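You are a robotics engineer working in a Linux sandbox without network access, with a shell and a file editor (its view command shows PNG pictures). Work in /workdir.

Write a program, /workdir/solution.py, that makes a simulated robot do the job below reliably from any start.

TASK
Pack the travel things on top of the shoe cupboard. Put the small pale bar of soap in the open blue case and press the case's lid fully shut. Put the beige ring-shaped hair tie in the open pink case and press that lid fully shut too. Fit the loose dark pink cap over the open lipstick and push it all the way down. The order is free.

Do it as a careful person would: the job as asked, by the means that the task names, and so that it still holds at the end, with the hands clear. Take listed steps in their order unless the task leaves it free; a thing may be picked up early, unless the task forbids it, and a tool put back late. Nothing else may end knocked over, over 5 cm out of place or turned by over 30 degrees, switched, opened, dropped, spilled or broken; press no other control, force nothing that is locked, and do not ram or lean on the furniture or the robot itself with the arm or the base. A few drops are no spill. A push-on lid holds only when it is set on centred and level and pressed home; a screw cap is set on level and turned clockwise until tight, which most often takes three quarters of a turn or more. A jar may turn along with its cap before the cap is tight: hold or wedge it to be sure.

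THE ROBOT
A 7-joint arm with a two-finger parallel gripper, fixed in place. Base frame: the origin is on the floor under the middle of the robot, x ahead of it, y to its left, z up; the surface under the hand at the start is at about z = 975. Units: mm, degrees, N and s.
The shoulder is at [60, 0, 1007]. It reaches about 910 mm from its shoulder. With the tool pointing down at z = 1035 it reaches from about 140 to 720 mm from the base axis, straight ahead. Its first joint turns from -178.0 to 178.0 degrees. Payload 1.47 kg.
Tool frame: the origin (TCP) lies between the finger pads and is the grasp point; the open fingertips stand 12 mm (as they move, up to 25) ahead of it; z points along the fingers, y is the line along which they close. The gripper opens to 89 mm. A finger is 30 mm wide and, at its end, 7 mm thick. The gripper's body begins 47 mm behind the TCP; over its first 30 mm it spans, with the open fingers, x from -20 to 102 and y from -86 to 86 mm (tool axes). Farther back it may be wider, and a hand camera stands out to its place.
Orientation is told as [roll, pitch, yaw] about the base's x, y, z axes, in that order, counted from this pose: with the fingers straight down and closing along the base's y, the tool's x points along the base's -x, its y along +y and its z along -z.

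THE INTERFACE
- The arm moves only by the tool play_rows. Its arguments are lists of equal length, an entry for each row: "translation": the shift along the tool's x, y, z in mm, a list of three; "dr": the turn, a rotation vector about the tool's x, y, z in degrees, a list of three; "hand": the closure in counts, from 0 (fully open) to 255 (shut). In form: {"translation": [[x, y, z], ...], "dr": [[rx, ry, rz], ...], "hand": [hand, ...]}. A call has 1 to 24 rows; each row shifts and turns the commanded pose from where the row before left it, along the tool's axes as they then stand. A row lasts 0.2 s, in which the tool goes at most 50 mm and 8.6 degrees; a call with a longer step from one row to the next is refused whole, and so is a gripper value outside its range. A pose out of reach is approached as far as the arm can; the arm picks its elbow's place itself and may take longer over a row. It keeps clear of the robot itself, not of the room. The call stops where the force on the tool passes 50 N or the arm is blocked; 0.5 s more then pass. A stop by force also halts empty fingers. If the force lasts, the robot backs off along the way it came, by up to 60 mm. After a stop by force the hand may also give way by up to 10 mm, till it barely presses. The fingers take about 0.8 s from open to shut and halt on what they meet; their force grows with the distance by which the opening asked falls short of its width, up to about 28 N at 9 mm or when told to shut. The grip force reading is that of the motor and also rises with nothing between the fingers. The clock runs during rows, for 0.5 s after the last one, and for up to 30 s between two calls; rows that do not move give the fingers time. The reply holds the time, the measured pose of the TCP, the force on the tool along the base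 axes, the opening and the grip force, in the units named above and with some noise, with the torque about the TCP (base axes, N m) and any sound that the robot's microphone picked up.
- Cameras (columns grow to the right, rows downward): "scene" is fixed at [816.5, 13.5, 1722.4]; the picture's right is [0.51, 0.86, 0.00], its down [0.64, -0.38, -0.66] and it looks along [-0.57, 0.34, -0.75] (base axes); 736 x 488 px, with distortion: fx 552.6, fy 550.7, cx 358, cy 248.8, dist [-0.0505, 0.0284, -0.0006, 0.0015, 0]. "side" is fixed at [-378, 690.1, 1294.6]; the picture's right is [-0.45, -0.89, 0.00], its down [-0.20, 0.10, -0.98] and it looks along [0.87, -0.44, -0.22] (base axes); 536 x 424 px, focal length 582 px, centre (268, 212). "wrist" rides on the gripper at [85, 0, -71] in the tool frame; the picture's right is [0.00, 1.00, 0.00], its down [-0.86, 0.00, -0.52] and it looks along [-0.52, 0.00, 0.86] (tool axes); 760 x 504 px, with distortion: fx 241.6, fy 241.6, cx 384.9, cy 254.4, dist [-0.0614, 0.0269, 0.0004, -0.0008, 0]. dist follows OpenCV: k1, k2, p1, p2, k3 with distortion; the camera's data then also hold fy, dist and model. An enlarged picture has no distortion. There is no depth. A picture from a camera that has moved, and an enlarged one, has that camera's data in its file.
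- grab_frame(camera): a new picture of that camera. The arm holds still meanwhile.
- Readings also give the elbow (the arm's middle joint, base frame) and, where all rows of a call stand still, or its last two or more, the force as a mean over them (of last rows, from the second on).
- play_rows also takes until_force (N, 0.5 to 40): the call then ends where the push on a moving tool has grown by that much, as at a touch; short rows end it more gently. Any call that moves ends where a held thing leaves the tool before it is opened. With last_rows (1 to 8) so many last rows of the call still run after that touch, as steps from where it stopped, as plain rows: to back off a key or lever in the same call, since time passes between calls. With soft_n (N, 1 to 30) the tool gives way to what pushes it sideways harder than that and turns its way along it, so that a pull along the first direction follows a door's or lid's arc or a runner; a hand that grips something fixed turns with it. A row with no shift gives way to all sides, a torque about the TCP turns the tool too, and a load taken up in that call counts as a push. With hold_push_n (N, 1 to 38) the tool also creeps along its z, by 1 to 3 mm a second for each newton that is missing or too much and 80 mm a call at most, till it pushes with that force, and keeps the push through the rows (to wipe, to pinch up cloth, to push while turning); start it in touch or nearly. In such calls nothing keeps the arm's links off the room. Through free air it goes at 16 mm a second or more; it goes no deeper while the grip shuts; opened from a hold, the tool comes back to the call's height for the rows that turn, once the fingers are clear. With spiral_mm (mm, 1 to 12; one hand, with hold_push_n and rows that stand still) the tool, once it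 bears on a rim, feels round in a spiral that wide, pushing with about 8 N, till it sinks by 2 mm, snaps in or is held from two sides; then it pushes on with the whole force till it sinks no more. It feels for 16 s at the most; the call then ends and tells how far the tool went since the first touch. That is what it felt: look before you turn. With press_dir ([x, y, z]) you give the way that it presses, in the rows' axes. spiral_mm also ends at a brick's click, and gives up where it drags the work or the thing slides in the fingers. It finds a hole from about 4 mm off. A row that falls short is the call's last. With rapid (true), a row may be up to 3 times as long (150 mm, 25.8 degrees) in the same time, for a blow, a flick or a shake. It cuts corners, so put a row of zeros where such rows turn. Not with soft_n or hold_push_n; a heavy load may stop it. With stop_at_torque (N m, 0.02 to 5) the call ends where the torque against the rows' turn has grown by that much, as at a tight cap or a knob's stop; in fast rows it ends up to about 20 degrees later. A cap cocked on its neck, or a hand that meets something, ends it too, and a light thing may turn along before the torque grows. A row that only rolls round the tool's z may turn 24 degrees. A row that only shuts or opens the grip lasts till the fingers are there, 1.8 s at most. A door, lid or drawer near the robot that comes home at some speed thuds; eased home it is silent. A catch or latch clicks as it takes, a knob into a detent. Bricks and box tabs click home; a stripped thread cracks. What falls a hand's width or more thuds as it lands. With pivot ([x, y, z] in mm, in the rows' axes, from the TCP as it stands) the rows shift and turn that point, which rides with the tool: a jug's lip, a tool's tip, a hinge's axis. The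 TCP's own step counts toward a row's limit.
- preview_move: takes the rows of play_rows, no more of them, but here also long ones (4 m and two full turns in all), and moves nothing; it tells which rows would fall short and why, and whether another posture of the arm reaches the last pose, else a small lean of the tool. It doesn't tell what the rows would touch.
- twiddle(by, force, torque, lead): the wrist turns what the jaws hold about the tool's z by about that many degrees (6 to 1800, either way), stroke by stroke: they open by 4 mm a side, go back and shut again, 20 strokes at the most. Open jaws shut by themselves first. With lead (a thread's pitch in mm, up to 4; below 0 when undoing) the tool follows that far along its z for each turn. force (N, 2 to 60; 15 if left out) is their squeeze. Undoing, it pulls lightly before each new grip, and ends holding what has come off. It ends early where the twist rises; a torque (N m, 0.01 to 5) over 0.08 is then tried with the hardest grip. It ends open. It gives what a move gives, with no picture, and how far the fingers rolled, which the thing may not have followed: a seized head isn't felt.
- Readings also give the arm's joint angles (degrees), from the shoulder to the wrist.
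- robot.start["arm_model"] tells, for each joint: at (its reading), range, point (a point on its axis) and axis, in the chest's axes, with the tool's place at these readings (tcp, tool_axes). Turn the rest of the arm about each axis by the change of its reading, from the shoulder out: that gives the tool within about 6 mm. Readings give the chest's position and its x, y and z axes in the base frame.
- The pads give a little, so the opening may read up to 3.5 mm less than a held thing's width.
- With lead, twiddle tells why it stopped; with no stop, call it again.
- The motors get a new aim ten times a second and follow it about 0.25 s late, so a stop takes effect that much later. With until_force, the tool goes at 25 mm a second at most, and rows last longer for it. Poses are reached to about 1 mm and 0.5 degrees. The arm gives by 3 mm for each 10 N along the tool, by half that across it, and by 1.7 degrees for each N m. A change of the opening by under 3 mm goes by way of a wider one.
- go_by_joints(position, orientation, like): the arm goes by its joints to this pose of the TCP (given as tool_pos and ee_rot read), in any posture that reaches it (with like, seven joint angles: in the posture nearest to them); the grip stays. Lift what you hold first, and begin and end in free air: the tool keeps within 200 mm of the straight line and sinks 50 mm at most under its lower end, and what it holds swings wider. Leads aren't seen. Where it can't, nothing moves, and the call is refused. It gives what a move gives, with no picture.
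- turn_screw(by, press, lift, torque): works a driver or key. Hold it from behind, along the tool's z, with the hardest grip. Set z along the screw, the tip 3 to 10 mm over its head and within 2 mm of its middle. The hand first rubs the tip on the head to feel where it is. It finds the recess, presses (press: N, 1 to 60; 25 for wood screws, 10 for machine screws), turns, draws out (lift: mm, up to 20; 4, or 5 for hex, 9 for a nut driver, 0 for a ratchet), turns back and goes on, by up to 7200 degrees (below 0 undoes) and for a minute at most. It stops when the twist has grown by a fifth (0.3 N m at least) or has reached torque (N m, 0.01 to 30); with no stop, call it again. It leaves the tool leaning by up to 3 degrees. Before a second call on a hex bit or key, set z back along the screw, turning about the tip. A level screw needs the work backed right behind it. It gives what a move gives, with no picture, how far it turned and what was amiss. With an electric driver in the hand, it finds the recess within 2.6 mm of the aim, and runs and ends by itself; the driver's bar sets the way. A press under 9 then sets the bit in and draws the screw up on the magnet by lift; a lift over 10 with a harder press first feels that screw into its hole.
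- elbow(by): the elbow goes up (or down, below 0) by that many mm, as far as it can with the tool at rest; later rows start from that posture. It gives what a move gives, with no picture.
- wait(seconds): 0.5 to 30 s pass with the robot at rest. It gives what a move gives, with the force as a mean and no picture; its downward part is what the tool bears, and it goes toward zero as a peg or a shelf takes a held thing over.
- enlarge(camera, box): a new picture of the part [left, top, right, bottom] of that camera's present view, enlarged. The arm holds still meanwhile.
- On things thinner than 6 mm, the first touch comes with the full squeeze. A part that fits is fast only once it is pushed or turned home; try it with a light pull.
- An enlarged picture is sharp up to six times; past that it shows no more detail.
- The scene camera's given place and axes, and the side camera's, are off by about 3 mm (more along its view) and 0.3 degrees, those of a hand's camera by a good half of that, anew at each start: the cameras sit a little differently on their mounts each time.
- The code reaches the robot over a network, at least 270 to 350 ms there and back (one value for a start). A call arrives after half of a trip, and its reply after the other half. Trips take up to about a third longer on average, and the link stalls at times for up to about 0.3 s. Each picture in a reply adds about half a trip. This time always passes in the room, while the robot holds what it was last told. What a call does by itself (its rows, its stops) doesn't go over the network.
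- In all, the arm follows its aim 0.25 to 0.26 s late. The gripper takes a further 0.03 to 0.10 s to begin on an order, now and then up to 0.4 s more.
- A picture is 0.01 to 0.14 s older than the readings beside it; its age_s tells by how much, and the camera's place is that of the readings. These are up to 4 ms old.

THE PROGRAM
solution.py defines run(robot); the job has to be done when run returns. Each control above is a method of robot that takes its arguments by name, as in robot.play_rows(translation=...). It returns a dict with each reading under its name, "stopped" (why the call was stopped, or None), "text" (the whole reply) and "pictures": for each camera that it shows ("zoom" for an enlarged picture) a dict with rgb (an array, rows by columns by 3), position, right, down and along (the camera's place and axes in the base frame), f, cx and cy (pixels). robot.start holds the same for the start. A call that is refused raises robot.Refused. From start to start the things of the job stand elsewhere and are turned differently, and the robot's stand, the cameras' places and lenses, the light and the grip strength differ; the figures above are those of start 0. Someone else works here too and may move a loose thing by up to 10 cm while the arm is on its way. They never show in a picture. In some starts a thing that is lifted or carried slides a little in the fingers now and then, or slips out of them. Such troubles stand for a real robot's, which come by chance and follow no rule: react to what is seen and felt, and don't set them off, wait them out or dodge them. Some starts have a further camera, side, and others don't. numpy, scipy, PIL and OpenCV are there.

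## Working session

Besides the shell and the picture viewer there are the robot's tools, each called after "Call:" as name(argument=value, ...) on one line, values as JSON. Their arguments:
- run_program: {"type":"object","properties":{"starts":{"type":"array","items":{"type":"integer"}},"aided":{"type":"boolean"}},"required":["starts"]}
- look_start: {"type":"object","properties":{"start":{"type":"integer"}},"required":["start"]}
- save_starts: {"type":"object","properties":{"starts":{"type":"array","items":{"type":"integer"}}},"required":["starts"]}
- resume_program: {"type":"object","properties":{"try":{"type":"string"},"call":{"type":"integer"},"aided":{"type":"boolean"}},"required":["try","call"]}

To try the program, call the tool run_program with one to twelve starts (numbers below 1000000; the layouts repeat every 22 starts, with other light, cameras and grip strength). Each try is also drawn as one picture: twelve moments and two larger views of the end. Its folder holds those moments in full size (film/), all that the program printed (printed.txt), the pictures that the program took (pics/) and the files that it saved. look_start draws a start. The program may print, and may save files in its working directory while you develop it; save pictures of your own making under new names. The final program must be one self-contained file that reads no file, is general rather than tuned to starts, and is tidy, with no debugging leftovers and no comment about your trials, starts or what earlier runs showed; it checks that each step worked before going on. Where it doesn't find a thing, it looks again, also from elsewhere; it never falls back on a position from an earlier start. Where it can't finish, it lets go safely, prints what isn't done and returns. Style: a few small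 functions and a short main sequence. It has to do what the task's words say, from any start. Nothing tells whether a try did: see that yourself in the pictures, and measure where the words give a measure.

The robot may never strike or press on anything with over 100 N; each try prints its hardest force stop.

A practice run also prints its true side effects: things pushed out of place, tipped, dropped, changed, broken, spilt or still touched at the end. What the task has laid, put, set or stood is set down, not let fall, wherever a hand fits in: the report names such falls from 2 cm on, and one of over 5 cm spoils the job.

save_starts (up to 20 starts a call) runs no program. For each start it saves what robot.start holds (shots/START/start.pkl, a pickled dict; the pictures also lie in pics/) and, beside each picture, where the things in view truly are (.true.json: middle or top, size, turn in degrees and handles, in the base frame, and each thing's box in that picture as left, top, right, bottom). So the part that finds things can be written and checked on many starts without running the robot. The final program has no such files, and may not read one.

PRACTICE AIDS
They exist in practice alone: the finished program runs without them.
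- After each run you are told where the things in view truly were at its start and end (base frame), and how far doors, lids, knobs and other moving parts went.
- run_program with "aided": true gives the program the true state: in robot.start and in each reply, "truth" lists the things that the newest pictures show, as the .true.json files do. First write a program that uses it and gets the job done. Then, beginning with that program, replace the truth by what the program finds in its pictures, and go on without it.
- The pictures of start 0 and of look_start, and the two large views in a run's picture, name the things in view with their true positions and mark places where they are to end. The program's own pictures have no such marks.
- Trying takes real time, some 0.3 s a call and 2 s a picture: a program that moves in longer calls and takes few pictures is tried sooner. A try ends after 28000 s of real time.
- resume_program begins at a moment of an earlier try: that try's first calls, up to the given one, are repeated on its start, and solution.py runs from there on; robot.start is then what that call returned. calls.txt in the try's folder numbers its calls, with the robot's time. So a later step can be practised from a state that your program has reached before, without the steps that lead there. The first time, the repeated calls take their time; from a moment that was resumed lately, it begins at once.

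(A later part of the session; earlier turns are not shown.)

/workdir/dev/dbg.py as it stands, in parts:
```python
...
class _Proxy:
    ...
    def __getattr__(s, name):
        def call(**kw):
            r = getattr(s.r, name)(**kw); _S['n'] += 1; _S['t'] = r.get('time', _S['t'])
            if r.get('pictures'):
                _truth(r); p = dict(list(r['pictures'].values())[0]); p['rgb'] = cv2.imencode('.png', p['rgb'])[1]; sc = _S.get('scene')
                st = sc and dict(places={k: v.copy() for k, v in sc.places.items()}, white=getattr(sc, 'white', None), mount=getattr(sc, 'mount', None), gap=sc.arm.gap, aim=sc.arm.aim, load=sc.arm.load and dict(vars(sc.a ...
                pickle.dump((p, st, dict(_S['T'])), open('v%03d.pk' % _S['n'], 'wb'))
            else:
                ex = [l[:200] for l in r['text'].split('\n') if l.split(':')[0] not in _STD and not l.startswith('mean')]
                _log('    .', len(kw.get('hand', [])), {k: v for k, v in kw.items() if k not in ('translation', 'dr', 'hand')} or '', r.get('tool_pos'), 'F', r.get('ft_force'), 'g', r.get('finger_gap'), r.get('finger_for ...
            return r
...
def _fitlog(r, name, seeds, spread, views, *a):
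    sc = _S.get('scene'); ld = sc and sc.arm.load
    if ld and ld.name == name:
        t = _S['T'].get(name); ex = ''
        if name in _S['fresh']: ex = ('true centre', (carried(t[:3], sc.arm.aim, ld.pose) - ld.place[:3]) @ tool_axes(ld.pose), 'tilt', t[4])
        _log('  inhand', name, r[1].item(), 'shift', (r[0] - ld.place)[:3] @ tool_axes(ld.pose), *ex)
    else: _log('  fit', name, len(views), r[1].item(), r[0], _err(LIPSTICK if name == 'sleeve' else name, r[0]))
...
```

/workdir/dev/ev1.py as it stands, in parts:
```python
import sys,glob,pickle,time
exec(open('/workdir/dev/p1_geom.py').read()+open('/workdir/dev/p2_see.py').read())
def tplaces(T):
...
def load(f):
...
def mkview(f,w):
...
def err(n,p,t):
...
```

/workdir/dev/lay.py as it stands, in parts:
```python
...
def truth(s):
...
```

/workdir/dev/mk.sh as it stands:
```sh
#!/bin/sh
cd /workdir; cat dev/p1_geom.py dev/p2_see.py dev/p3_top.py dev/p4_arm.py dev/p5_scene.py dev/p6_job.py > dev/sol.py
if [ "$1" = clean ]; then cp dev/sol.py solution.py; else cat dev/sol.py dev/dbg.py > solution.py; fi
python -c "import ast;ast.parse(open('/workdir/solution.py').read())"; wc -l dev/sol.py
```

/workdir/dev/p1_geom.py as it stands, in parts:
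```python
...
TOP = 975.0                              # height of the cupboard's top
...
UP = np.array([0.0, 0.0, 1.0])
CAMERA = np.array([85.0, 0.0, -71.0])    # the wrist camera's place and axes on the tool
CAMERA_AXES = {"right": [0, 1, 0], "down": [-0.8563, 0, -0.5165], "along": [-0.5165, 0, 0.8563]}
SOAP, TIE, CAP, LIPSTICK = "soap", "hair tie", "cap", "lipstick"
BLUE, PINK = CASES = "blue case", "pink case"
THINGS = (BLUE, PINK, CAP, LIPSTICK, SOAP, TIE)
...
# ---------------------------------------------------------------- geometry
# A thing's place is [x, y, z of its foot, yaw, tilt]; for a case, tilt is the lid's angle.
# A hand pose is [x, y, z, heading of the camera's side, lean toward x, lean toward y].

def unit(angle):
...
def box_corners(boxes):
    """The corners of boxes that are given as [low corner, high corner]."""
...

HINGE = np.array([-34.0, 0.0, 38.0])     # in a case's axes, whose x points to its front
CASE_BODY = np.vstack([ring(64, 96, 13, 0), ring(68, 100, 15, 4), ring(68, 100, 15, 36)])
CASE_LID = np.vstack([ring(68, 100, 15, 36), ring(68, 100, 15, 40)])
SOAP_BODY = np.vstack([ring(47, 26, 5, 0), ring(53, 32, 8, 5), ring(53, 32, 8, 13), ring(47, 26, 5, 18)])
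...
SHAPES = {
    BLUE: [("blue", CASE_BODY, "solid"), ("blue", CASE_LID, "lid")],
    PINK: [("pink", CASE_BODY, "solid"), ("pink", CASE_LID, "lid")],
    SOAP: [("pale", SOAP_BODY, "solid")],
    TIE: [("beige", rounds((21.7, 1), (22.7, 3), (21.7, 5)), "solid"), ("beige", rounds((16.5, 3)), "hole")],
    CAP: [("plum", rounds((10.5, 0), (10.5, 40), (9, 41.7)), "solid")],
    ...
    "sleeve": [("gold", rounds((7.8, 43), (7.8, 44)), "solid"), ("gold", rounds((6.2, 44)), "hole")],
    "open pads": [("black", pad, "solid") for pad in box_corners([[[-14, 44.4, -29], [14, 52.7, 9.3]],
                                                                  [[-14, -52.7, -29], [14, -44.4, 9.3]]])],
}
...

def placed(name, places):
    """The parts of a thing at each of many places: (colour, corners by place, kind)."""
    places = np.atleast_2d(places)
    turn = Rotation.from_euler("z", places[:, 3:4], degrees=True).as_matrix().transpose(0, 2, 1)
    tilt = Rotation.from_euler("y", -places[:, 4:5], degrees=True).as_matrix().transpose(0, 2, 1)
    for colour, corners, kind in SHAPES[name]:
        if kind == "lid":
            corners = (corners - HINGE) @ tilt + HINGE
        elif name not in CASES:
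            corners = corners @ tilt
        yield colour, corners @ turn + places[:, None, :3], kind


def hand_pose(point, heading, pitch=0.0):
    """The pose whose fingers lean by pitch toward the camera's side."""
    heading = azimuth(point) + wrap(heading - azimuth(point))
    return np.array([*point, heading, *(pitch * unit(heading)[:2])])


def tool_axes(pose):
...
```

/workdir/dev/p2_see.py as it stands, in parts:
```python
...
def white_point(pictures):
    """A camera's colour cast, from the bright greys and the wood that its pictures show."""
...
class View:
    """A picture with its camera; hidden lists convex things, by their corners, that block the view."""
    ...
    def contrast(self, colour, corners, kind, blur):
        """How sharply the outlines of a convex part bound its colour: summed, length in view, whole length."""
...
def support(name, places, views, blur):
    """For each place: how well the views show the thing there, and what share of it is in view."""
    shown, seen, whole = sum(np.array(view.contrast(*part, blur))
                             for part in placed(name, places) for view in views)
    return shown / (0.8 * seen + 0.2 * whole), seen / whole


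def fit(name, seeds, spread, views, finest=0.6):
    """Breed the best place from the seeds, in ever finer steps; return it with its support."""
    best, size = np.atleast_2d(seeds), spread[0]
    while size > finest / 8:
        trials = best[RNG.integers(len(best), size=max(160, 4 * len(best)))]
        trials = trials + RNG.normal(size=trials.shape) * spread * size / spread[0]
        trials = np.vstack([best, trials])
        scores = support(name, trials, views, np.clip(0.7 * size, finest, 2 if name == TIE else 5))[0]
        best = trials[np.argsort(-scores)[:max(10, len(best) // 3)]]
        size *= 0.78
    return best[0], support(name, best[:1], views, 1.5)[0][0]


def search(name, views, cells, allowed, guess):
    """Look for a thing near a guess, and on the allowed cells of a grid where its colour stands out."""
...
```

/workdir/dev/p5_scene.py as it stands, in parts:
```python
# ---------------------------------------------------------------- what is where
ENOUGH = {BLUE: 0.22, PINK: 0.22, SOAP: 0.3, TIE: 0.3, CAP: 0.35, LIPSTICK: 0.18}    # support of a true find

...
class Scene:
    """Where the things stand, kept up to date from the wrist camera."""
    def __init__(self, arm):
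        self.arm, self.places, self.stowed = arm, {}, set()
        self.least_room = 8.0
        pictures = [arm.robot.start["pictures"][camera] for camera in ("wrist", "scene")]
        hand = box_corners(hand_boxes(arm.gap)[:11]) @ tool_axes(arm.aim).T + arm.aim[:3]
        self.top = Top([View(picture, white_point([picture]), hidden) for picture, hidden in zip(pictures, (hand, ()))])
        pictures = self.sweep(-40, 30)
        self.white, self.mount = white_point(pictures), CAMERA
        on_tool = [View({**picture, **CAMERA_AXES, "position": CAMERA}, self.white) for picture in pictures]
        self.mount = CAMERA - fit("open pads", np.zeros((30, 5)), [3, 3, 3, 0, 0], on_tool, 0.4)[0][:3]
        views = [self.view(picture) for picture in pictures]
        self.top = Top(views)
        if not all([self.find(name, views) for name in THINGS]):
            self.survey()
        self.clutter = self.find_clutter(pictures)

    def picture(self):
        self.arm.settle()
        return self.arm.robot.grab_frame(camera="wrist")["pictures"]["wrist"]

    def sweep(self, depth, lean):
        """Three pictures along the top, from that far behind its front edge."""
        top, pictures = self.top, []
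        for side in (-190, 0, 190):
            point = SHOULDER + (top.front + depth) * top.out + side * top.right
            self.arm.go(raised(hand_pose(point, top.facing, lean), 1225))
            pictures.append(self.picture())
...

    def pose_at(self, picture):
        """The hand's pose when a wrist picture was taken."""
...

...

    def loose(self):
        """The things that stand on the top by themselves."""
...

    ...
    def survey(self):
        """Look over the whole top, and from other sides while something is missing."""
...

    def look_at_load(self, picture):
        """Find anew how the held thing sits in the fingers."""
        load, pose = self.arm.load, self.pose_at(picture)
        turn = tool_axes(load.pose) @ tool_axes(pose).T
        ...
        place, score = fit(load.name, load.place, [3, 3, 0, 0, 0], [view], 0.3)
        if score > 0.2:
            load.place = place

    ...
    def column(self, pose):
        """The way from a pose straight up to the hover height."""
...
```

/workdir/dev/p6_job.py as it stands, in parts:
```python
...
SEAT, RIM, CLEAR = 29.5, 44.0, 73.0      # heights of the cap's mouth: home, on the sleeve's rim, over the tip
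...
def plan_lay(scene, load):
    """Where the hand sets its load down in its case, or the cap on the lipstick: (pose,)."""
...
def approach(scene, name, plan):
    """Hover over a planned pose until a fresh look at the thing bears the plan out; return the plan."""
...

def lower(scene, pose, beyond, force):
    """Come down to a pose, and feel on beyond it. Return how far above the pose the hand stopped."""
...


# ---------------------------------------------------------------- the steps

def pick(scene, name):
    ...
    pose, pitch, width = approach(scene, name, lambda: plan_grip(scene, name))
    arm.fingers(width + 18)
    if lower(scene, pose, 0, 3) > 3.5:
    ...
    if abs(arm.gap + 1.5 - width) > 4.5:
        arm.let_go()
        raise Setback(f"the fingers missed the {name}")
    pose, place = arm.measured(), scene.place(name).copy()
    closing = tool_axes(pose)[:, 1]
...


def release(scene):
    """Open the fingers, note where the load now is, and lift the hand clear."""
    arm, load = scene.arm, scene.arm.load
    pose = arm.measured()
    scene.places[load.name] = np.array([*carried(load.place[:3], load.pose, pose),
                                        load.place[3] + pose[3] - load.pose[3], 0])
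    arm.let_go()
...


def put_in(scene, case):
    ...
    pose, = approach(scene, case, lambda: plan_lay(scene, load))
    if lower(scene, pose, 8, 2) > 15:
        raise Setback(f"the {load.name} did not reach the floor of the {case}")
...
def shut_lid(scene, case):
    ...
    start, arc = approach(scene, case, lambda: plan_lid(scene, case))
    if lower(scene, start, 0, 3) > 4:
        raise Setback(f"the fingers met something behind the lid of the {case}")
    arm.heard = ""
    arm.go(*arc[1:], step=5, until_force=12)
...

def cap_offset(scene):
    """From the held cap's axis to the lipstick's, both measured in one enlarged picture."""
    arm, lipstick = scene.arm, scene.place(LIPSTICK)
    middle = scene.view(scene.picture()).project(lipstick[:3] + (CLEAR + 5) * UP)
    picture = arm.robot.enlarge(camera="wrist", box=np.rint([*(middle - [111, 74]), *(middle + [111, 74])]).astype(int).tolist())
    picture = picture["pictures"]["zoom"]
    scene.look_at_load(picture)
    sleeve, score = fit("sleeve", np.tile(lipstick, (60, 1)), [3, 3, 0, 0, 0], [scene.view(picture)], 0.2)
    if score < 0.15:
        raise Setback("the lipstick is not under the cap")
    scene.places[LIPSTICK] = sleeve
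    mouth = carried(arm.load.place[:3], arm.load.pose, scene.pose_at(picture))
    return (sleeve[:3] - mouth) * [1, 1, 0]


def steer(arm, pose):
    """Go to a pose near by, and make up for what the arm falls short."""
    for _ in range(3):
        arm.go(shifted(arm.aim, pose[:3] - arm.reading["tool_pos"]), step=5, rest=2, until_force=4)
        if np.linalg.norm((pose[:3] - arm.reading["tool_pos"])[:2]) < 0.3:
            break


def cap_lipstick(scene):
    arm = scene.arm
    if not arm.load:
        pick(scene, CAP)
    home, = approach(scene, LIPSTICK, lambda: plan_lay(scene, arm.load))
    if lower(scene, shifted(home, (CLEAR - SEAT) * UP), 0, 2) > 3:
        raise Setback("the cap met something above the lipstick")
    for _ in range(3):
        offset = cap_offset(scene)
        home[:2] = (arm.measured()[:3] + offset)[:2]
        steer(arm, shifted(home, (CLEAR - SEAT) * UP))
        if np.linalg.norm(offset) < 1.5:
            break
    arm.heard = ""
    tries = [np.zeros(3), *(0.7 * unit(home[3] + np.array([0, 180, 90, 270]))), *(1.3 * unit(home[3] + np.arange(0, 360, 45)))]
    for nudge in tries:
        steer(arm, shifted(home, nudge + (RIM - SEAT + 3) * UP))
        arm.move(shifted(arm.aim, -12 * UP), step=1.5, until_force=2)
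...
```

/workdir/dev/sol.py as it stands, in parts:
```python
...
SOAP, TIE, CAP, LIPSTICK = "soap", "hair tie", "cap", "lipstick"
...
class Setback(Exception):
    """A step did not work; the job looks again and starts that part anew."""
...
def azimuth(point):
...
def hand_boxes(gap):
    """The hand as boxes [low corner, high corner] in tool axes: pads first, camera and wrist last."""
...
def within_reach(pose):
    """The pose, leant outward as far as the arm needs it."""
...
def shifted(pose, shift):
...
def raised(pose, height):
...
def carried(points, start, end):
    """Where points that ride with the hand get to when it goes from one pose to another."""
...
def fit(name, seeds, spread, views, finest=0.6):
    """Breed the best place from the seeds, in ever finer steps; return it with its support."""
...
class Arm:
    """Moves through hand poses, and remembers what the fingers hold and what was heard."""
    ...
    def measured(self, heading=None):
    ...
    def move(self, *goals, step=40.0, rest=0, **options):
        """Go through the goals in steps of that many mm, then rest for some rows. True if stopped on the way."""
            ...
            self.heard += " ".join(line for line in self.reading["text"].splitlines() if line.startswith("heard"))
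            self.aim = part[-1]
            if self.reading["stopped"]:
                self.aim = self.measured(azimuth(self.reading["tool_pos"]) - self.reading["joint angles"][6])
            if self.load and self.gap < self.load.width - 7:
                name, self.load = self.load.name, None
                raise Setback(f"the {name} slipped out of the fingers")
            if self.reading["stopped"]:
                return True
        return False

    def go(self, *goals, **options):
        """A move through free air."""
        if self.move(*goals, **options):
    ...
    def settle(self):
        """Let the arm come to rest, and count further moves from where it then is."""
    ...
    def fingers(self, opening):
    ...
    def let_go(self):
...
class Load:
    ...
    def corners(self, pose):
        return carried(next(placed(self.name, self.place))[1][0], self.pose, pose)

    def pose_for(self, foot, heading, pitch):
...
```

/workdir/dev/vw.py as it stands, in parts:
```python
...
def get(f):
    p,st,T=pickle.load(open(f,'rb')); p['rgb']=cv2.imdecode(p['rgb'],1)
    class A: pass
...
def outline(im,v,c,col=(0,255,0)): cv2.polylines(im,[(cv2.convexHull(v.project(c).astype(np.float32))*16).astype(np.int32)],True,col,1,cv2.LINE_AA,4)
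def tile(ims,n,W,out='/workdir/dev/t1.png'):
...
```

View /workdir/dev/t1.png

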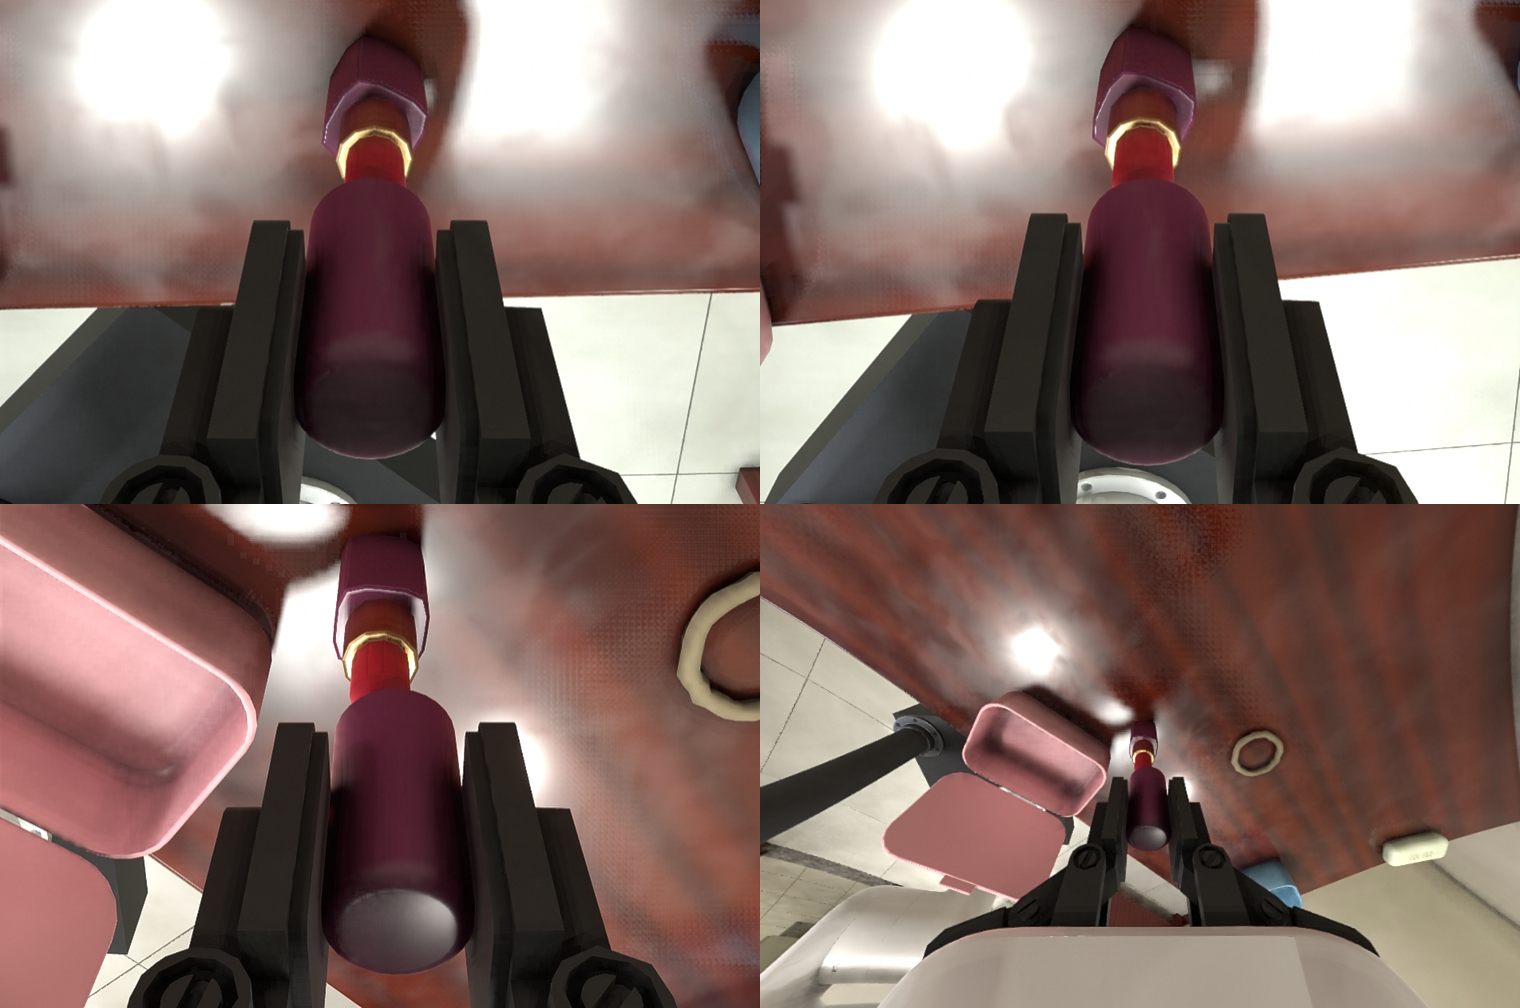

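```bash
cd /workdir/dev; cat > z2.py <<'E'
from vw import *
import glob
for d in ('008_start1','008_start2'):
  D=[]
  for f in sorted(glob.glob(f'../runs/{d}/v*.pk'))[3:]:
    p,sc,T=get(f); q=sc.pose_at(p); a=sc.arm.aim
    D.append([*((q-a)[:3]@tool_axes(a)),*(q-a)[3:]])
  print(d,np.mean(D,0).round(2),np.std(D,0).round(2),sc.mount-CAMERA)
E
python z2.py; cat ev6.py | head -50; grep -h "^ .*top" ../runs/008_start*/log.txt | grep mount
```

```text
008_start1 [-0.17 -0.72  0.58 -0.06 -0.07  0.01] [0.25 0.22 0.17 0.03 0.03 0.03] [-1.00525399  0.42031575  0.64477834]
008_start2 [ 1.1   0.63  1.38 -0.03 -0.06 -0.04] [0.36 0.31 0.14 0.03 0.03 0.04] [-2.30283202 -1.34656627 -1.99748638]
import sys; sys.path.insert(0,'/workdir/dev')
from ev1 import *
for s in (2,3,6,9,11,12):
  d=f'/workdir/runs/007_start{s}'; T=tplaces(load(d+'/truth.pk')); w=white_point([load(f'{d}/survey{i}.pkl')[0] for i in range(3)]); o=f'{s}'
  for mode in (0,1):
    A=[];b=[]
    for f in sorted(glob.glob(d+'/near*.pkl')):
        v=mkview(f,w); r=load(f)[1]; R=Rotation.from_euler('xyz',r['ee_rot'],degrees=True).as_matrix()@np.diag([-1,1,-1])
        if mode: v.eye=R@CAMERA+r['tool_pos']
        for n,h in [(SOAP,9),(TIE,3),(CAP,25),(BLUE,40),(PINK,40)]:
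            if n not in T or support(n,T[n][None],[v],1)[1][0]<0.9 or np.linalg.norm(T[n][:3]-v.eye)>320: continue
            p,sc=fit(n,T[n],np.array([4,4,0,4,0]),[v])
            if sc<0.35: continue
            ray=T[n][:3]+h*UP-v.eye; M=(np.eye(3)-np.outer(ray,UP)/ray[2])[:2]
            A.append(np.hstack([M@R,np.eye(2)])); b.append((T[n]-p)[:2])
    A=np.vstack(A);b=np.hstack(b); x=np.linalg.lstsq(A,b,rcond=None)[0]; o+=f' | {"read" if mode else "cam"} {x.round(1)} rms {(A@x-b).std():.2f}'
  print(o)
  9   12.6 top 45.00 395 [-624, 312] mount [-1.0, 0.4, 0.6] white [10.4, 10.3, 9.3] clutter 612
  9   13.2 top 45.00 295 [-672, 312] mount [-2.3, -1.3, -2.0] white [10.7, 10.2, 9.2] clutter 744
```

```bash
cd /workdir/dev; python - <<'E'
import re
def sub(f,a,b):
    s=open(f).read(); assert s.count(a)==1,(f,a,s.count(a)); open(f,'w').write(s.replace(a,b))
f='p1_geom.py'
sub(f,'''CAMERA = np.array([85.0, 0.0, -71.0])    # the wrist camera's place and axes on the tool
CAMERA_AXES = {"right": [0, 1, 0], "down": [-0.8563, 0, -0.5165], "along": [-0.5165, 0, 0.8563]}
''','''CAMERA = np.array([85.0, 0.0, -71.0])    # the wrist camera's place on the tool
''')
sub(f,'''# A thing's place is [x, y, z of its foot, yaw, tilt]; for a case, tilt is the lid's angle.
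''','''# A thing's place is [x, y, z, yaw, tilt]. For a case, yaw is toward its front and tilt is the lid's
# angle; a cap or lipstick with a tilt of 90 lies on its side, with its foot toward yaw.
''')
sub(f,'''HINGE = np.array([-34.0, 0.0, 38.0])     # in a case's axes, whose x points to its front
''','''HINGE = np.array([-34.0, 0.0, 38.0])
PIVOTS = {BLUE: HINGE, PINK: HINGE, CAP: [5.25, 0, 15.75], LIPSTICK: [11.25, 0, 21.75]}
''')
sub(f,'''box_corners([[[-14, 44.4, -29], [14, 52.7, 9.3]],
                                                                  [[-14, -52.7, -29], [14, -44.4, 9.3]]])],''','''box_corners([[[-14, 44.4, -10], [14, 52.7, 28.3]],
                                                                  [[-14, -52.7, -10], [14, -44.4, 28.3]]])],''')
s=open(f).read(); a=s.index('def placed('); b=s.index('def hand_pose(')
s=s[:a]+'''def placed(name, places, parts=None):
    """The parts of a thing at each of many places: (colour, corners by place, kind)."""
    places, pivot = np.atleast_2d(places), PIVOTS.get(name, np.zeros(3))
    turn = Rotation.from_euler("z", -places[:, 3:4], degrees=True).as_matrix()
    tilt = Rotation.from_euler("y", places[:, 4:5], degrees=True).as_matrix()
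    for colour, corners, kind in parts or SHAPES[name]:
        if kind == "lid" or name not in CASES:
            corners = (corners - pivot) @ tilt + pivot
        yield colour, corners @ turn + places[:, None, :3], kind


def on_axis(name, place, height):
    """The point of a thing that is that high over its foot when it stands."""
    return next(placed(name, place, [(None, height * UP[None], None)]))[1][0, 0]


'''+s[b:]
open(f,'w').write(s)
f='p2_see.py'
sub(f,'''    shown, seen, whole = sum(np.array(view.contrast(*part, blur))
                             for part in placed(name, places) for view in views)
    return shown / (0.8 * seen + 0.2 * whole), seen / whole
''','''    parts = [sum(np.array(view.contrast(*part, blur)) for view in views) for part in placed(name, places)]
    shown, seen, whole = np.stack([parts[0], sum(parts)], 1)
    return np.sqrt(np.prod(shown / (0.8 * seen + 0.2 * whole), 0)), seen[1] / whole[1]
''')
sub(f,"support(name, best[:1], views, 1.5)[0][0]","support(name, best[:1], views, 2.5 * finest)[0][0]")
E
cat > ev7.py <<'E'
import sys; sys.path.insert(0,'/workdir/dev')
from ev1 import *
cells=np.stack(np.meshgrid(np.arange(340,790,4.),np.arange(-300,430,4.)),-1); cells=cells[...,:1]*unit(45.)+cells[...,1:]*unit(-45.)+TOP*UP
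for s in range(1,13):
    d=f'/workdir/runs/007_start{s}'; T=tplaces(load(d+'/truth.pk')); w=white_point([load(f'{d}/survey{i}.pkl')[0] for i in range(3)])
    views=[mkview(f'{d}/survey{i}.pkl',w) for i in range(3)]; t0=time.time(); o=f'{s:2d}'
    for n in THINGS:
        g=np.array([0,0,TOP,0,100*(n in CASES)]); al=np.ones(cells.shape[:2],bool)
        p,sc=search(n,views,cells,al,g); o+=' | %s %.2f '%(n[:4],sc)+('%.1f'%err(n,p,T[n])[0] if n in T else '?')
        hid=[c[0] for _,c,_ in placed(n,p)]
        vs=[View(v.cam,w,hid) for v in views]
        for a,b in zip(vs,views): a.free*=b.free
        p,sc=search(n,vs,cells,al,g); o+=' x%.2f'%sc
    print(o,'%.1fs'%(time.time()-t0))
E
python ev7.py
```

```text
 1 | blue 0.42 0.6 x0.00 | pink 0.39 2.1 x0.07 | cap 0.61 1.6 x0.30 | lips 0.18 2.6 x0.02 | soap 0.73 1.1 x0.24 | hair 0.49 1.3 x0.14 4.0s
 2 | blue 0.40 4.7 x0.00 | pink 0.38 5.1 x0.08 | cap 0.60 3.9 x0.36 | lips 0.25 2.4 x0.03 | soap 0.69 4.0 x0.25 | hair 0.55 4.4 x0.21 3.9s
 3 | blue 0.44 4.8 x0.02 | pink 0.43 4.6 x0.07 | cap 0.55 1.8 x0.25 | lips 0.22 1.4 x0.02 | soap 0.63 3.3 x0.24 | hair 0.51 1.5 x0.17 3.9s
 4 | blue 0.40 0.4 x0.00 | pink 0.47 0.9 x0.07 | cap 0.65 0.1 x0.26 | lips 0.26 3.5 x0.05 | soap 0.56 1.8 x0.22 | hair 0.69 0.9 x0.11 4.5s
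 5 | blue 0.39 2.4 x0.00 | pink 0.32 3.5 x0.05 | cap 0.53 1.8 x0.27 | lips 0.28 2.8 x0.03 | soap 0.64 1.8 x0.22 | hair 0.58 1.6 x0.19 3.7s
 6 | blue 0.40 4.5 x0.00 | pink 0.38 3.1 x0.09 | cap 0.45 3.9 x0.25 | lips 0.31 3.3 x0.05 | soap 0.53 4.9 x0.26 | hair 0.58 4.9 x0.13 4.5s
 7 | blue 0.41 3.5 x0.00 | pink 0.35 0.6 x0.07 | cap 0.51 1.2 x0.25 | lips 0.32 2.2 x0.03 | soap 0.47 0.4 x0.25 | hair 0.59 1.7 x0.18 3.7s
 8 | blue 0.31 1.9 x0.00 | pink 0.41 1.2 x0.09 | cap 0.52 2.6 x0.34 | lips 0.25 2.9 x0.03 | soap 0.56 2.7 x0.26 | hair 0.59 1.7 x0.24 3.5s
 9 | blue 0.44 2.3 x0.01 | pink 0.44 2.7 x0.08 | cap 0.63 2.5 x0.32 | lips 0.37 2.8 x0.06 | soap 0.49 3.5 x0.25 | hair 0.74 1.6 x0.11 3.6s
10 | blue 0.41 1.9 x0.00 | pink 0.39 0.9 x0.05 | cap 0.61 2.5 x0.28 | lips 0.44 2.2 x0.04 | soap 0.76 2.4 x0.22 | hair 0.80 2.5 x0.21 3.6s
11 | blue 0.33 4.5 x0.03 | pink 0.39 3.1 x0.12 | cap 0.52 1.1 x0.30 | lips 0.30 1.8 x0.02 | soap 0.40 4.0 x0.24 | hair 0.72 2.1 x0.22 3.5s
12 | blue 0.39 2.4 x0.03 | pink 0.36 0.3 x0.10 | cap 0.56 2.5 x0.28 | lips 0.39 1.4 x0.06 | soap 0.65 1.9 x0.20 | hair 0.71 2.3 x0.12 3.5s
```

```bash
cd /workdir/dev; python - <<'E'
def sub(f,a,b):
    s=open(f).read(); assert s.count(a)==1,(f,a,s.count(a)); open(f,'w').write(s.replace(a,b))
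def between(f,a,b,new):
    s=open(f).read(); i=s.index(a); j=s.index(b,i) if b else len(s); open(f,'w').write(s[:i]+new+s[j:])
f='p4_arm.py'
between(f,'            self.aim = part[-1]\n','    def go(','''            self.aim = part[-1]
            if self.reading["stopped"] or "hold_push_n" in options:
                self.aim = self.measured(azimuth(self.reading["tool_pos"]) - self.reading["joint angles"][6])
            if self.load and (self.gap < self.opening + 4 or "left the tool" in self.reading["text"]):
                name = self.load.name
                self.let_go()
                raise Setback(f"the {name} slipped out of the fingers")
            if self.reading["stopped"]:
                return True
        return False

''')
sub(f,'''        return carried(next(placed(self.name, self.place))[1][0], self.pose, pose)
''','''        return carried(np.vstack([part[1][0] for part in placed(self.name, self.place)]), self.pose, pose)
''')
f='p5_scene.py'
sub(f,"{BLUE: 0.22, PINK: 0.22, SOAP: 0.3, TIE: 0.3, CAP: 0.35, LIPSTICK: 0.18}","{BLUE: 0.2, PINK: 0.2, SOAP: 0.32, TIE: 0.32, CAP: 0.38, LIPSTICK: 0.12}")
between(f,'        on_tool = [','        views = [self.view(picture) for','''        on_tool = [View(self.taken_at(np.zeros(6), picture), self.white) for picture in pictures]
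        self.mount = CAMERA - fit("open pads", np.zeros((30, 5)), [3, 3, 3, 0, 0], on_tool, 0.4)[0][:3] * [1, -1, -1]
''')
between(f,'    def picture(self):','    def sweep(','''    def picture(self, box=None):
        """A wrist picture, or an enlarged part of it, with the hand's pose."""
        self.arm.settle()
        robot = self.arm.robot
        reply = robot.enlarge(camera="wrist", box=box) if box else robot.grab_frame(camera="wrist")
        return {**reply["pictures"]["zoom" if box else "wrist"], "pose": self.arm.aim}

''')
sub(f,"self.arm.go(raised(hand_pose(point, top.facing, lean), 1225))","self.arm.go(within_reach(raised(hand_pose(point, top.facing, lean), 1225)))")
between(f,'    def pose_at(','    def loose(','''    def taken_at(self, pose, picture):
        """The picture, with its camera where it rides on the hand at that pose."""
        turn = tool_axes(pose) @ tool_axes(picture["pose"]).T
        axes = {axis: turn @ picture[axis] for axis in ("right", "down", "along")}
        return {**picture, **axes, "position": pose[:3] + tool_axes(pose) @ self.mount}

    def view(self, picture, hidden=()):
        """The view of a wrist picture, with the hand and its load masked."""
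        pose = picture["pose"]
        hidden = [*hidden, *(box_corners(hand_boxes(self.arm.gap)[:11]) @ tool_axes(pose).T + pose[:3])]
        if self.arm.load:
            hidden.append(self.arm.load.corners(pose))
        return View(self.taken_at(pose, picture), self.white, hidden)

''')
between(f,'''        load, pose = self.arm.load, self.pose_at(picture)''','''        if score > 0.2:''','''        load = self.arm.load
        place, score = fit(load.name, load.place, [3, 3, 0, 0, 0], [View(self.taken_at(load.pose, picture), self.white)], 0.3)
''')
sub(f,'''    def look_at_load(''','''    def still_there(self, name):
        """Whether a look from close by shows the thing where it was."""
        place, score = fit(name, self.places[name], [4, 4, 0, 3, 0], [self.view(self.picture())])
        return score > 0.6 * ENOUGH[name] and np.linalg.norm((place - self.places[name])[:2]) < 6

    def look_at_load(''')
f='p6_job.py'
between(f,'def lower(','# ---------------------------------------------------------------- the steps','''def descend(scene, pose):
    """Come down to a pose through what should be free air."""
    way = [step for step in scene.column(pose)[::-1] if pose[2] + 2 < step[2] < scene.arm.aim[2]]
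    scene.arm.go(*way, pose, until_force=4)


def lower(scene, name, pose, beyond):
    """Come down to a pose, with a last look at the thing there, and feel on beyond it; return the height left."""
    arm = scene.arm
    descend(scene, within_reach(shifted(pose, 40 * UP)))
    if not scene.still_there(name):
        raise Setback(f"the {name} is no longer under the hand")
    if not arm.move(shifted(pose, 8 * UP), until_force=3):
        arm.move(shifted(pose, -beyond * UP), step=2, until_force=2)
    return arm.reading["tool_pos"][2] - pose[2]


''')
between(f,'''    arm.fingers(width + 18)''','''    pose, place = arm.measured()''','''    arm.opening = width + 16
    if lower(scene, name, pose, 9 * (name == TIE)) > 4:
        raise Setback(f"the fingers met something above the {name}")
    if name == TIE:
        arm.go(shifted(arm.aim, 2 * UP))
    arm.fingers(width - 14)
    if abs(arm.gap + 2 - width) > 5:
        arm.let_go()
        raise Setback(f"the fingers missed the {name}")
''')
between(f,'''    pose = arm.measured()
    scene.places[load.name]''','''    arm.let_go()''','''    pose = arm.measured()
    scene.places[load.name] = np.array([*load.corners(pose).mean(0)[:2], TOP, load.place[3] + pose[3] - load.pose[3], 0])
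''')
sub(f,"if lower(scene, pose, 8, 2) > 15:","if lower(scene, case, pose, 10) > 15:")
sub(f,'''    if lower(scene, start, 0, 3) > 4:
        raise Setback(f"the fingers met something behind the lid of the {case}")
''','''    descend(scene, start)
''')
between(f,'def cap_offset(',None,'''def cap_offset(scene):
    """From the held cap's axis to the lipstick's, both measured in one enlarged picture."""
    arm = scene.arm
    picture = scene.picture([274, 205, 496, 353])
    scene.look_at_load(picture)
    views = [scene.view(picture)]
    lipstick, score = fit(LIPSTICK, scene.place(LIPSTICK), [4, 4, 0, 0, 0], views)
    if score < 0.6 * ENOUGH[LIPSTICK]:
        raise Setback("the lipstick is no longer under the cap")
    sleeve, score = fit("sleeve", np.tile(lipstick, (100, 1)), [1.2, 1.2, 0, 0, 0], views, 0.2)
    scene.places[LIPSTICK] = sleeve if score > 0.15 else lipstick
    return (scene.places[LIPSTICK][:3] - carried(on_axis(CAP, arm.load.place, 0), arm.load.pose, arm.aim)) * [1, 1, 0]


def cap_lipstick(scene):
    arm = scene.arm
    if not arm.load:
        pick(scene, CAP)
    home, = approach(scene, LIPSTICK, lambda: plan_lay(scene, arm.load))
    descend(scene, shifted(home, (CLEAR - SEAT) * UP))
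    for _ in range(4):
        offset = cap_offset(scene)
        arm.go(shifted(arm.aim, offset), step=5, until_force=4)
        if np.linalg.norm(offset) < 0.8:
            break
    arm.heard = ""
    arm.move(raised(arm.aim, home[2] + RIM - SEAT - 5), step=2.5, until_force=2)
    scene.picture([274, 205, 496, 353])
    arm.move(rest=4, hold_push_n=15, spiral_mm=3, press_dir=(-UP @ tool_axes(arm.aim)).tolist())
    scene.picture([274, 205, 496, 353])
    scene.stowed.add(CAP)
    release(scene)
    scene.picture()


def run(robot):
    scene = Scene(Arm(robot))
    scene.least_room = 4
    try:
        cap_lipstick(scene)
    except Setback as setback:
        print(setback)
        scene.survey()
''')
f='dbg.py'
sub(f,"carried(t[:3], sc.arm.aim, ld.pose) - ld.place[:3]) @ tool_axes(ld.pose), 'tilt', t[4])","t[:3] - sc.arm.aim[:3]) @ tool_axes(sc.arm.aim), 'est', (ld.corners(ld.pose).mean(0) + (r[0] - ld.place)[:3] - ld.pose[:3]) @ tool_axes(ld.pose), 'tilt', t[4])")
sub(f,"p['rgb'] = cv2.imencode('.png', p['rgb'])[1]; sc = _S.get('scene')","p['rgb'] = cv2.imencode('.png', p['rgb'])[1]; sc = _S.get('scene'); p['pose'] = sc and sc.arm.aim")
sub(f,"l[:200]","l[:260]")
sub('vw.py',"p['rgb']=cv2.imdecode(p['rgb'],1)","p['rgb']=cv2.imdecode(p['rgb'],1); p.setdefault('pose',st['aim'])")
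sub('vw.py',"sc.pose_at(p)","p['pose']")
E
cat > z3.py <<'E'
from vw import *
import sol
ims=[]
for f in sys.argv[1:]:
    p,sc,T=get(f); v=sc.view(p); im=p['rgb'][:,:,::-1].copy()
    l,s=fit(LIPSTICK,sc.places[LIPSTICK],[4,4,0,0,0],[v]); q,s2=fit('sleeve',np.tile(l,(100,1)),[1.2,1.2,0,0,0],[v],0.2)
    print(l[:2].round(1),round(s,2),q[:2].round(1),round(s2,2),T[LIPSTICK][:2], [np.round(x) for x in (p['cx'],p['cy'],p['f'])], 384.9+(380-p['cx'])*241.6/p['f'], 254.4+(252-p['cy'])*241.6/p['f'])
    for _,c,_ in placed('sleeve',q): outline(im,v,c[0])
    ims.append(im[40:290,190:570])
tile(ims,2,760)
E
sh mk.sh; cd /workdir/dev; python z3.py ../runs/008_start1/v141.pk ../runs/008_start1/v171.pk ../runs/008_start1/v177.pk ../runs/008_start2/v064.pk
```

```text
827 dev/sol.py
[441.9 271.3] 0.56 [442.6 271.8] 0.56 [444. 273.] [np.float64(372.0), np.float64(140.0), np.float64(807.0)] 387.2653984384682 287.785053910026
[441.6 271.2] 0.54 [442.4 271.8] 0.55 [444. 273.] [np.float64(372.0), np.float64(134.0), np.float64(807.0)] 387.3237800346792 289.8590042110478
[441.2 271.1] 0.55 [442.4 271.8] 0.39 [444. 273.] [np.float64(389.0), np.float64(134.0), np.float64(808.0)] 382.08895902958284 289.83705904196063
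[332.2 313.9] 0.55 [332.1 313.5] 0.29 [332. 315.] [np.float64(386.0), np.float64(158.0), np.float64(808.0)] 383.13671449777337 282.61256803562594
```

View /workdir/dev/t1.png

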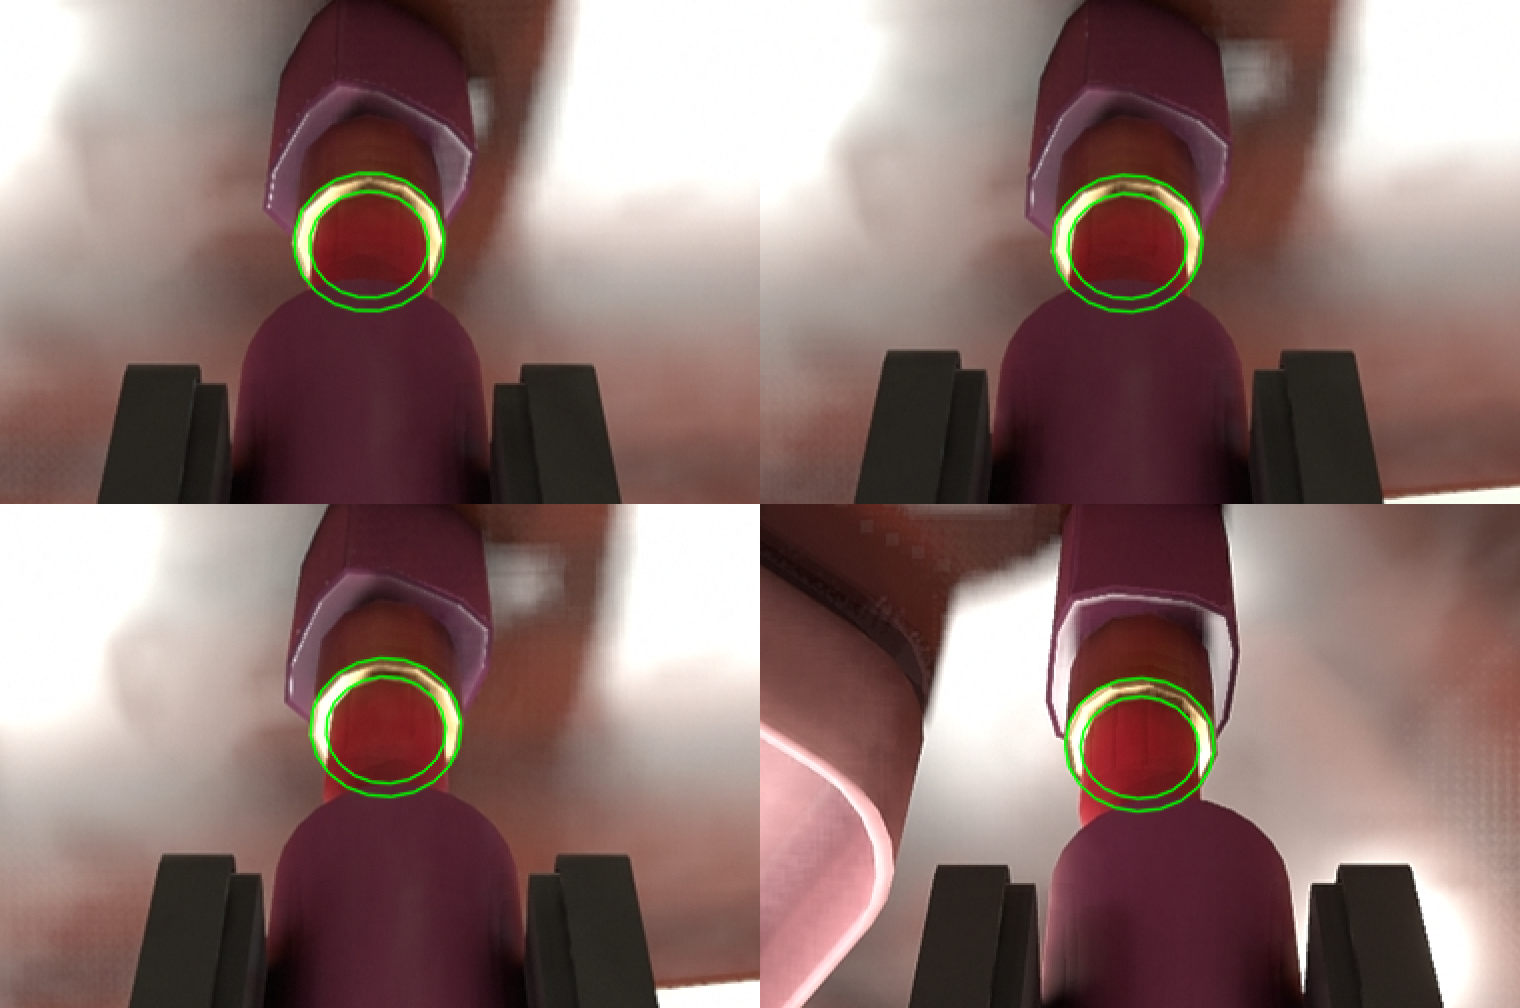

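```bash
cd /workdir/dev; python - <<'E'
exec(open('ed.py').read()) if __import__('os').path.exists('ed.py') else None
open('ed.py','w').write('''def sub(f,a,b):
    s=open(f).read(); assert s.count(a)==1,(f,a,s.count(a)); open(f,'w').write(s.replace(a,b))
def between(f,a,b,new):
    s=open(f).read(); i=s.index(a); j=s.index(b,i) if b else len(s); open(f,'w').write(s[:i]+new+s[j:])
''')
from ed import *
between('p5_scene.py','    def picture(','    def sweep(','''    def picture(self, zoom=False):
        """A wrist picture, or its part round the fingertips enlarged, with the hand's pose."""
        self.arm.settle()
        robot, lens = self.arm.robot, self.arm.robot.start["pictures"]["wrist"]
        box = [lens["cx"], lens["cy"]] + lens["f"] * np.array([[-0.46, -0.18], [0.46, 0.44]])
        reply = robot.enlarge(camera="wrist", box=box.astype(int).ravel().tolist()) if zoom else robot.grab_frame(camera="wrist")
        return {**reply["pictures"]["zoom" if zoom else "wrist"], "pose": self.arm.aim}

''')
s=open('p6_job.py').read().replace('picture([274, 205, 496, 353])','picture(zoom=True)'); open('p6_job.py','w').write(s)
E
sh mk.sh
```

```text
828 dev/sol.py
```

Call:
run_program(starts=[1,3,4,5], aided=true)

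```text
start 1: the program ran to its end; ended at 66 s after 40 calls; force stops 0; side effects: none; picture: runs/009_start1/film.png
truly, at the start (base frame, mm): guest soap middle [563.0, 333.0, 984.0], turned 6.0 degrees; travel soap case top [541.0, 163.0, 978.0], turned 163.0 degrees; travel soap case lid middle [529.0, 125.0, 1047.0], turned to 100.0 degrees (shut 0.0, open 140.0); hair tie middle [474.0, 320.0, 978.0], turned -46.0 degrees; travel soap case top [318.0, 356.0, 978.0], turned 39.0 degrees; travel soap case lid middle [293.0, 388.0, 1047.0], turned to 100.0 degrees (shut 0.0, open 140.0); lipstick middle [444.0, 273.0, 1008.0], turned -165.0 degrees; travel soap case middle [318.0, 356.0, 993.0], turned 39.0 degrees; travel soap case middle [541.0, 163.0, 993.0], turned 163.0 degrees
truly, at the end (base frame, mm): guest soap middle [563.0, 333.0, 984.0], turned 6.0 degrees; travel soap case top [541.0, 163.0, 978.0], turned 163.0 degrees; travel soap case lid middle [529.0, 125.0, 1047.0], turned to 100.0 degrees (shut 0.0, open 140.0); hair tie middle [474.0, 320.0, 978.0], turned -46.0 degrees; travel soap case top [318.0, 356.0, 978.0], turned 39.0 degrees; travel soap case lid middle [293.0, 388.0, 1047.0], turned to 100.0 degrees (shut 0.0, open 140.0); lipstick middle [444.0, 275.0, 1008.0], turned -166.0 degrees; lipstick cap middle [444.0, 275.0, 1026.0], turned -137.0 degrees; travel soap case middle [541.0, 163.0, 993.0], turned 163.0 degrees; travel soap case middle [318.0, 356.0, 993.0], turned 39.0 degrees; leather shoe middle [290.0, 573.0, 1009.0], turned 45.0 degrees
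truly, parts that move: travel soap case lid turns from 0 (shut) to 140 (open) degrees: 100 at the start, 100 to 100 on the way, 100 at the end; travel soap case lid turns from 0 (shut) to 140 (open) degrees: 100 at the start, 100 to 100 on the way, 100 at the end

start 3: the program ran to its end; ended at 75 s after 43 calls; force stops 0; side effects: none; picture: runs/009_start3/film.png
truly, at the start (base frame, mm): guest soap middle [503.0, 448.0, 984.0], turned 72.0 degrees; travel soap case top [526.0, 175.0, 978.0], turned -142.0 degrees; travel soap case lid middle [551.0, 143.0, 1047.0], turned to 100.0 degrees (shut 0.0, open 140.0); hair tie middle [276.0, 429.0, 978.0], turned -53.0 degrees; travel soap case top [440.0, 343.0, 978.0], turned 90.0 degrees; travel soap case lid middle [400.0, 343.0, 1047.0], turned to 100.0 degrees (shut 0.0, open 140.0); lipstick middle [310.0, 354.0, 1008.0], turned -118.0 degrees; travel soap case middle [440.0, 343.0, 993.0], turned 90.0 degrees
truly, at the end (base frame, mm): guest soap middle [503.0, 448.0, 984.0], turned 72.0 degrees; travel soap case top [526.0, 175.0, 978.0], turned -142.0 degrees; travel soap case lid middle [551.0, 143.0, 1047.0], turned to 100.0 degrees (shut 0.0, open 140.0); hair tie middle [276.0, 429.0, 978.0], turned -53.0 degrees; travel soap case top [440.0, 343.0, 978.0], turned 90.0 degrees; travel soap case lid middle [400.0, 343.0, 1047.0], turned to 100.0 degrees (shut 0.0, open 140.0); lipstick middle [309.0, 354.0, 1008.0], turned -118.0 degrees; lipstick cap middle [309.0, 354.0, 1026.0], turned -111.0 degrees; travel soap case middle [440.0, 343.0, 993.0], turned 90.0 degrees; travel soap case middle [526.0, 175.0, 993.0], turned -142.0 degrees; leather shoe middle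 [232.0, 628.0, 1009.0], turned 45.0 degrees
truly, parts that move: travel soap case lid turns from 0 (shut) to 140 (open) degrees: 100 at the start, 100 to 100 on the way, 100 at the end; travel soap case lid turns from 0 (shut) to 140 (open) degrees: 100 at the start, 100 to 100 on the way, 100 at the end

start 4: the program ran to its end; ended at 92 s after 51 calls; force stops 0; side effects: bench lipstick/cap tipped; picture: runs/009_start4/film.png
truly, at the start (base frame, mm): guest soap middle [680.0, 156.0, 984.0], turned -80.0 degrees; travel soap case top [483.0, 212.0, 978.0], turned 37.0 degrees; travel soap case lid middle [458.0, 244.0, 1047.0], turned to 100.0 degrees (shut 0.0, open 140.0); hair tie middle [526.0, 511.0, 978.0], turned -177.0 degrees; travel soap case top [396.0, 354.0, 978.0], turned 132.0 degrees; travel soap case lid middle [365.0, 327.0, 1047.0], turned to 100.0 degrees (shut 0.0, open 140.0); lipstick middle [468.0, 293.0, 1008.0], turned -91.0 degrees; travel soap case middle [396.0, 354.0, 993.0], turned 132.0 degrees; leather shoe middle [239.0, 623.0, 1009.0], turned 45.0 degrees; lipstick cap middle [473.0, 475.0, 996.0], turned -135.0 degrees; canvas shoe middle [119.0, 743.0, 1009.0], turned 45.0 degrees
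truly, at the end (base frame, mm): guest soap middle [680.0, 156.0, 984.0], turned -80.0 degrees; travel soap case top [483.0, 212.0, 978.0], turned 37.0 degrees; travel soap case lid middle [458.0, 244.0, 1047.0], turned to 100.0 degrees (shut 0.0, open 140.0); hair tie middle [526.0, 511.0, 978.0], turned -177.0 degrees; travel soap case top [396.0, 354.0, 978.0], turned 132.0 degrees; travel soap case lid middle [365.0, 327.0, 1047.0], turned to 100.0 degrees (shut 0.0, open 140.0); lipstick middle [468.0, 293.0, 1008.0], turned -91.0 degrees; travel soap case middle [483.0, 212.0, 993.0], turned 37.0 degrees; lipstick cap middle [484.0, 445.0, 985.0], turned -42.0 degrees; travel soap case middle [396.0, 354.0, 993.0], turned 132.0 degrees
truly, parts that move: travel soap case lid turns from 0 (shut) to 140 (open) degrees: 100 at the start, 100 to 100 on the way, 100 at the end; travel soap case lid turns from 0 (shut) to 140 (open) degrees: 100 at the start, 100 to 100 on the way, 100 at the end
the cap slipped out of the fingers

start 5: the program ran to its end; ended at 78 s after 42 calls; force stops 0; side effects: none; picture: runs/009_start5/film.png
truly, at the start (base frame, mm): guest soap middle [532.0, 422.0, 984.0], turned -160.0 degrees; travel soap case top [357.0, 257.0, 978.0], turned -1.0 degrees; travel soap case lid middle [358.0, 297.0, 1047.0], turned to 100.0 degrees (shut 0.0, open 140.0); hair tie middle [394.0, 499.0, 978.0], turned 162.0 degrees; travel soap case top [254.0, 446.0, 978.0], turned 83.0 degrees; travel soap case lid middle [213.0, 451.0, 1047.0], turned to 100.0 degrees (shut 0.0, open 140.0); lipstick middle [548.0, 278.0, 1008.0], turned 150.0 degrees; travel soap case middle [254.0, 446.0, 993.0], turned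 83.0 degrees; travel soap case middle [357.0, 257.0, 993.0], turned -1.0 degrees
truly, at the end (base frame, mm): guest soap middle [532.0, 422.0, 984.0], turned -160.0 degrees; travel soap case top [357.0, 257.0, 978.0], turned -1.0 degrees; travel soap case lid middle [358.0, 297.0, 1047.0], turned to 100.0 degrees (shut 0.0, open 140.0); hair tie middle [394.0, 499.0, 978.0], turned 162.0 degrees; travel soap case top [254.0, 446.0, 978.0], turned 83.0 degrees; travel soap case lid middle [213.0, 451.0, 1047.0], turned to 100.0 degrees (shut 0.0, open 140.0); lipstick middle [547.0, 279.0, 1008.0], turned 151.0 degrees; lipstick cap middle [547.0, 279.0, 1026.0], turned 54.0 degrees; travel soap case middle [357.0, 257.0, 993.0], turned -1.0 degrees; travel soap case middle [254.0, 446.0, 993.0], turned 83.0 degrees
truly, parts that move: travel soap case lid turns from 0 (shut) to 140 (open) degrees: 100 at the start, 100 to 100 on the way, 100 at the end; travel soap case lid turns from 0 (shut) to 140 (open) degrees: 100 at the start, 100 to 100 on the way, 100 at the end
```

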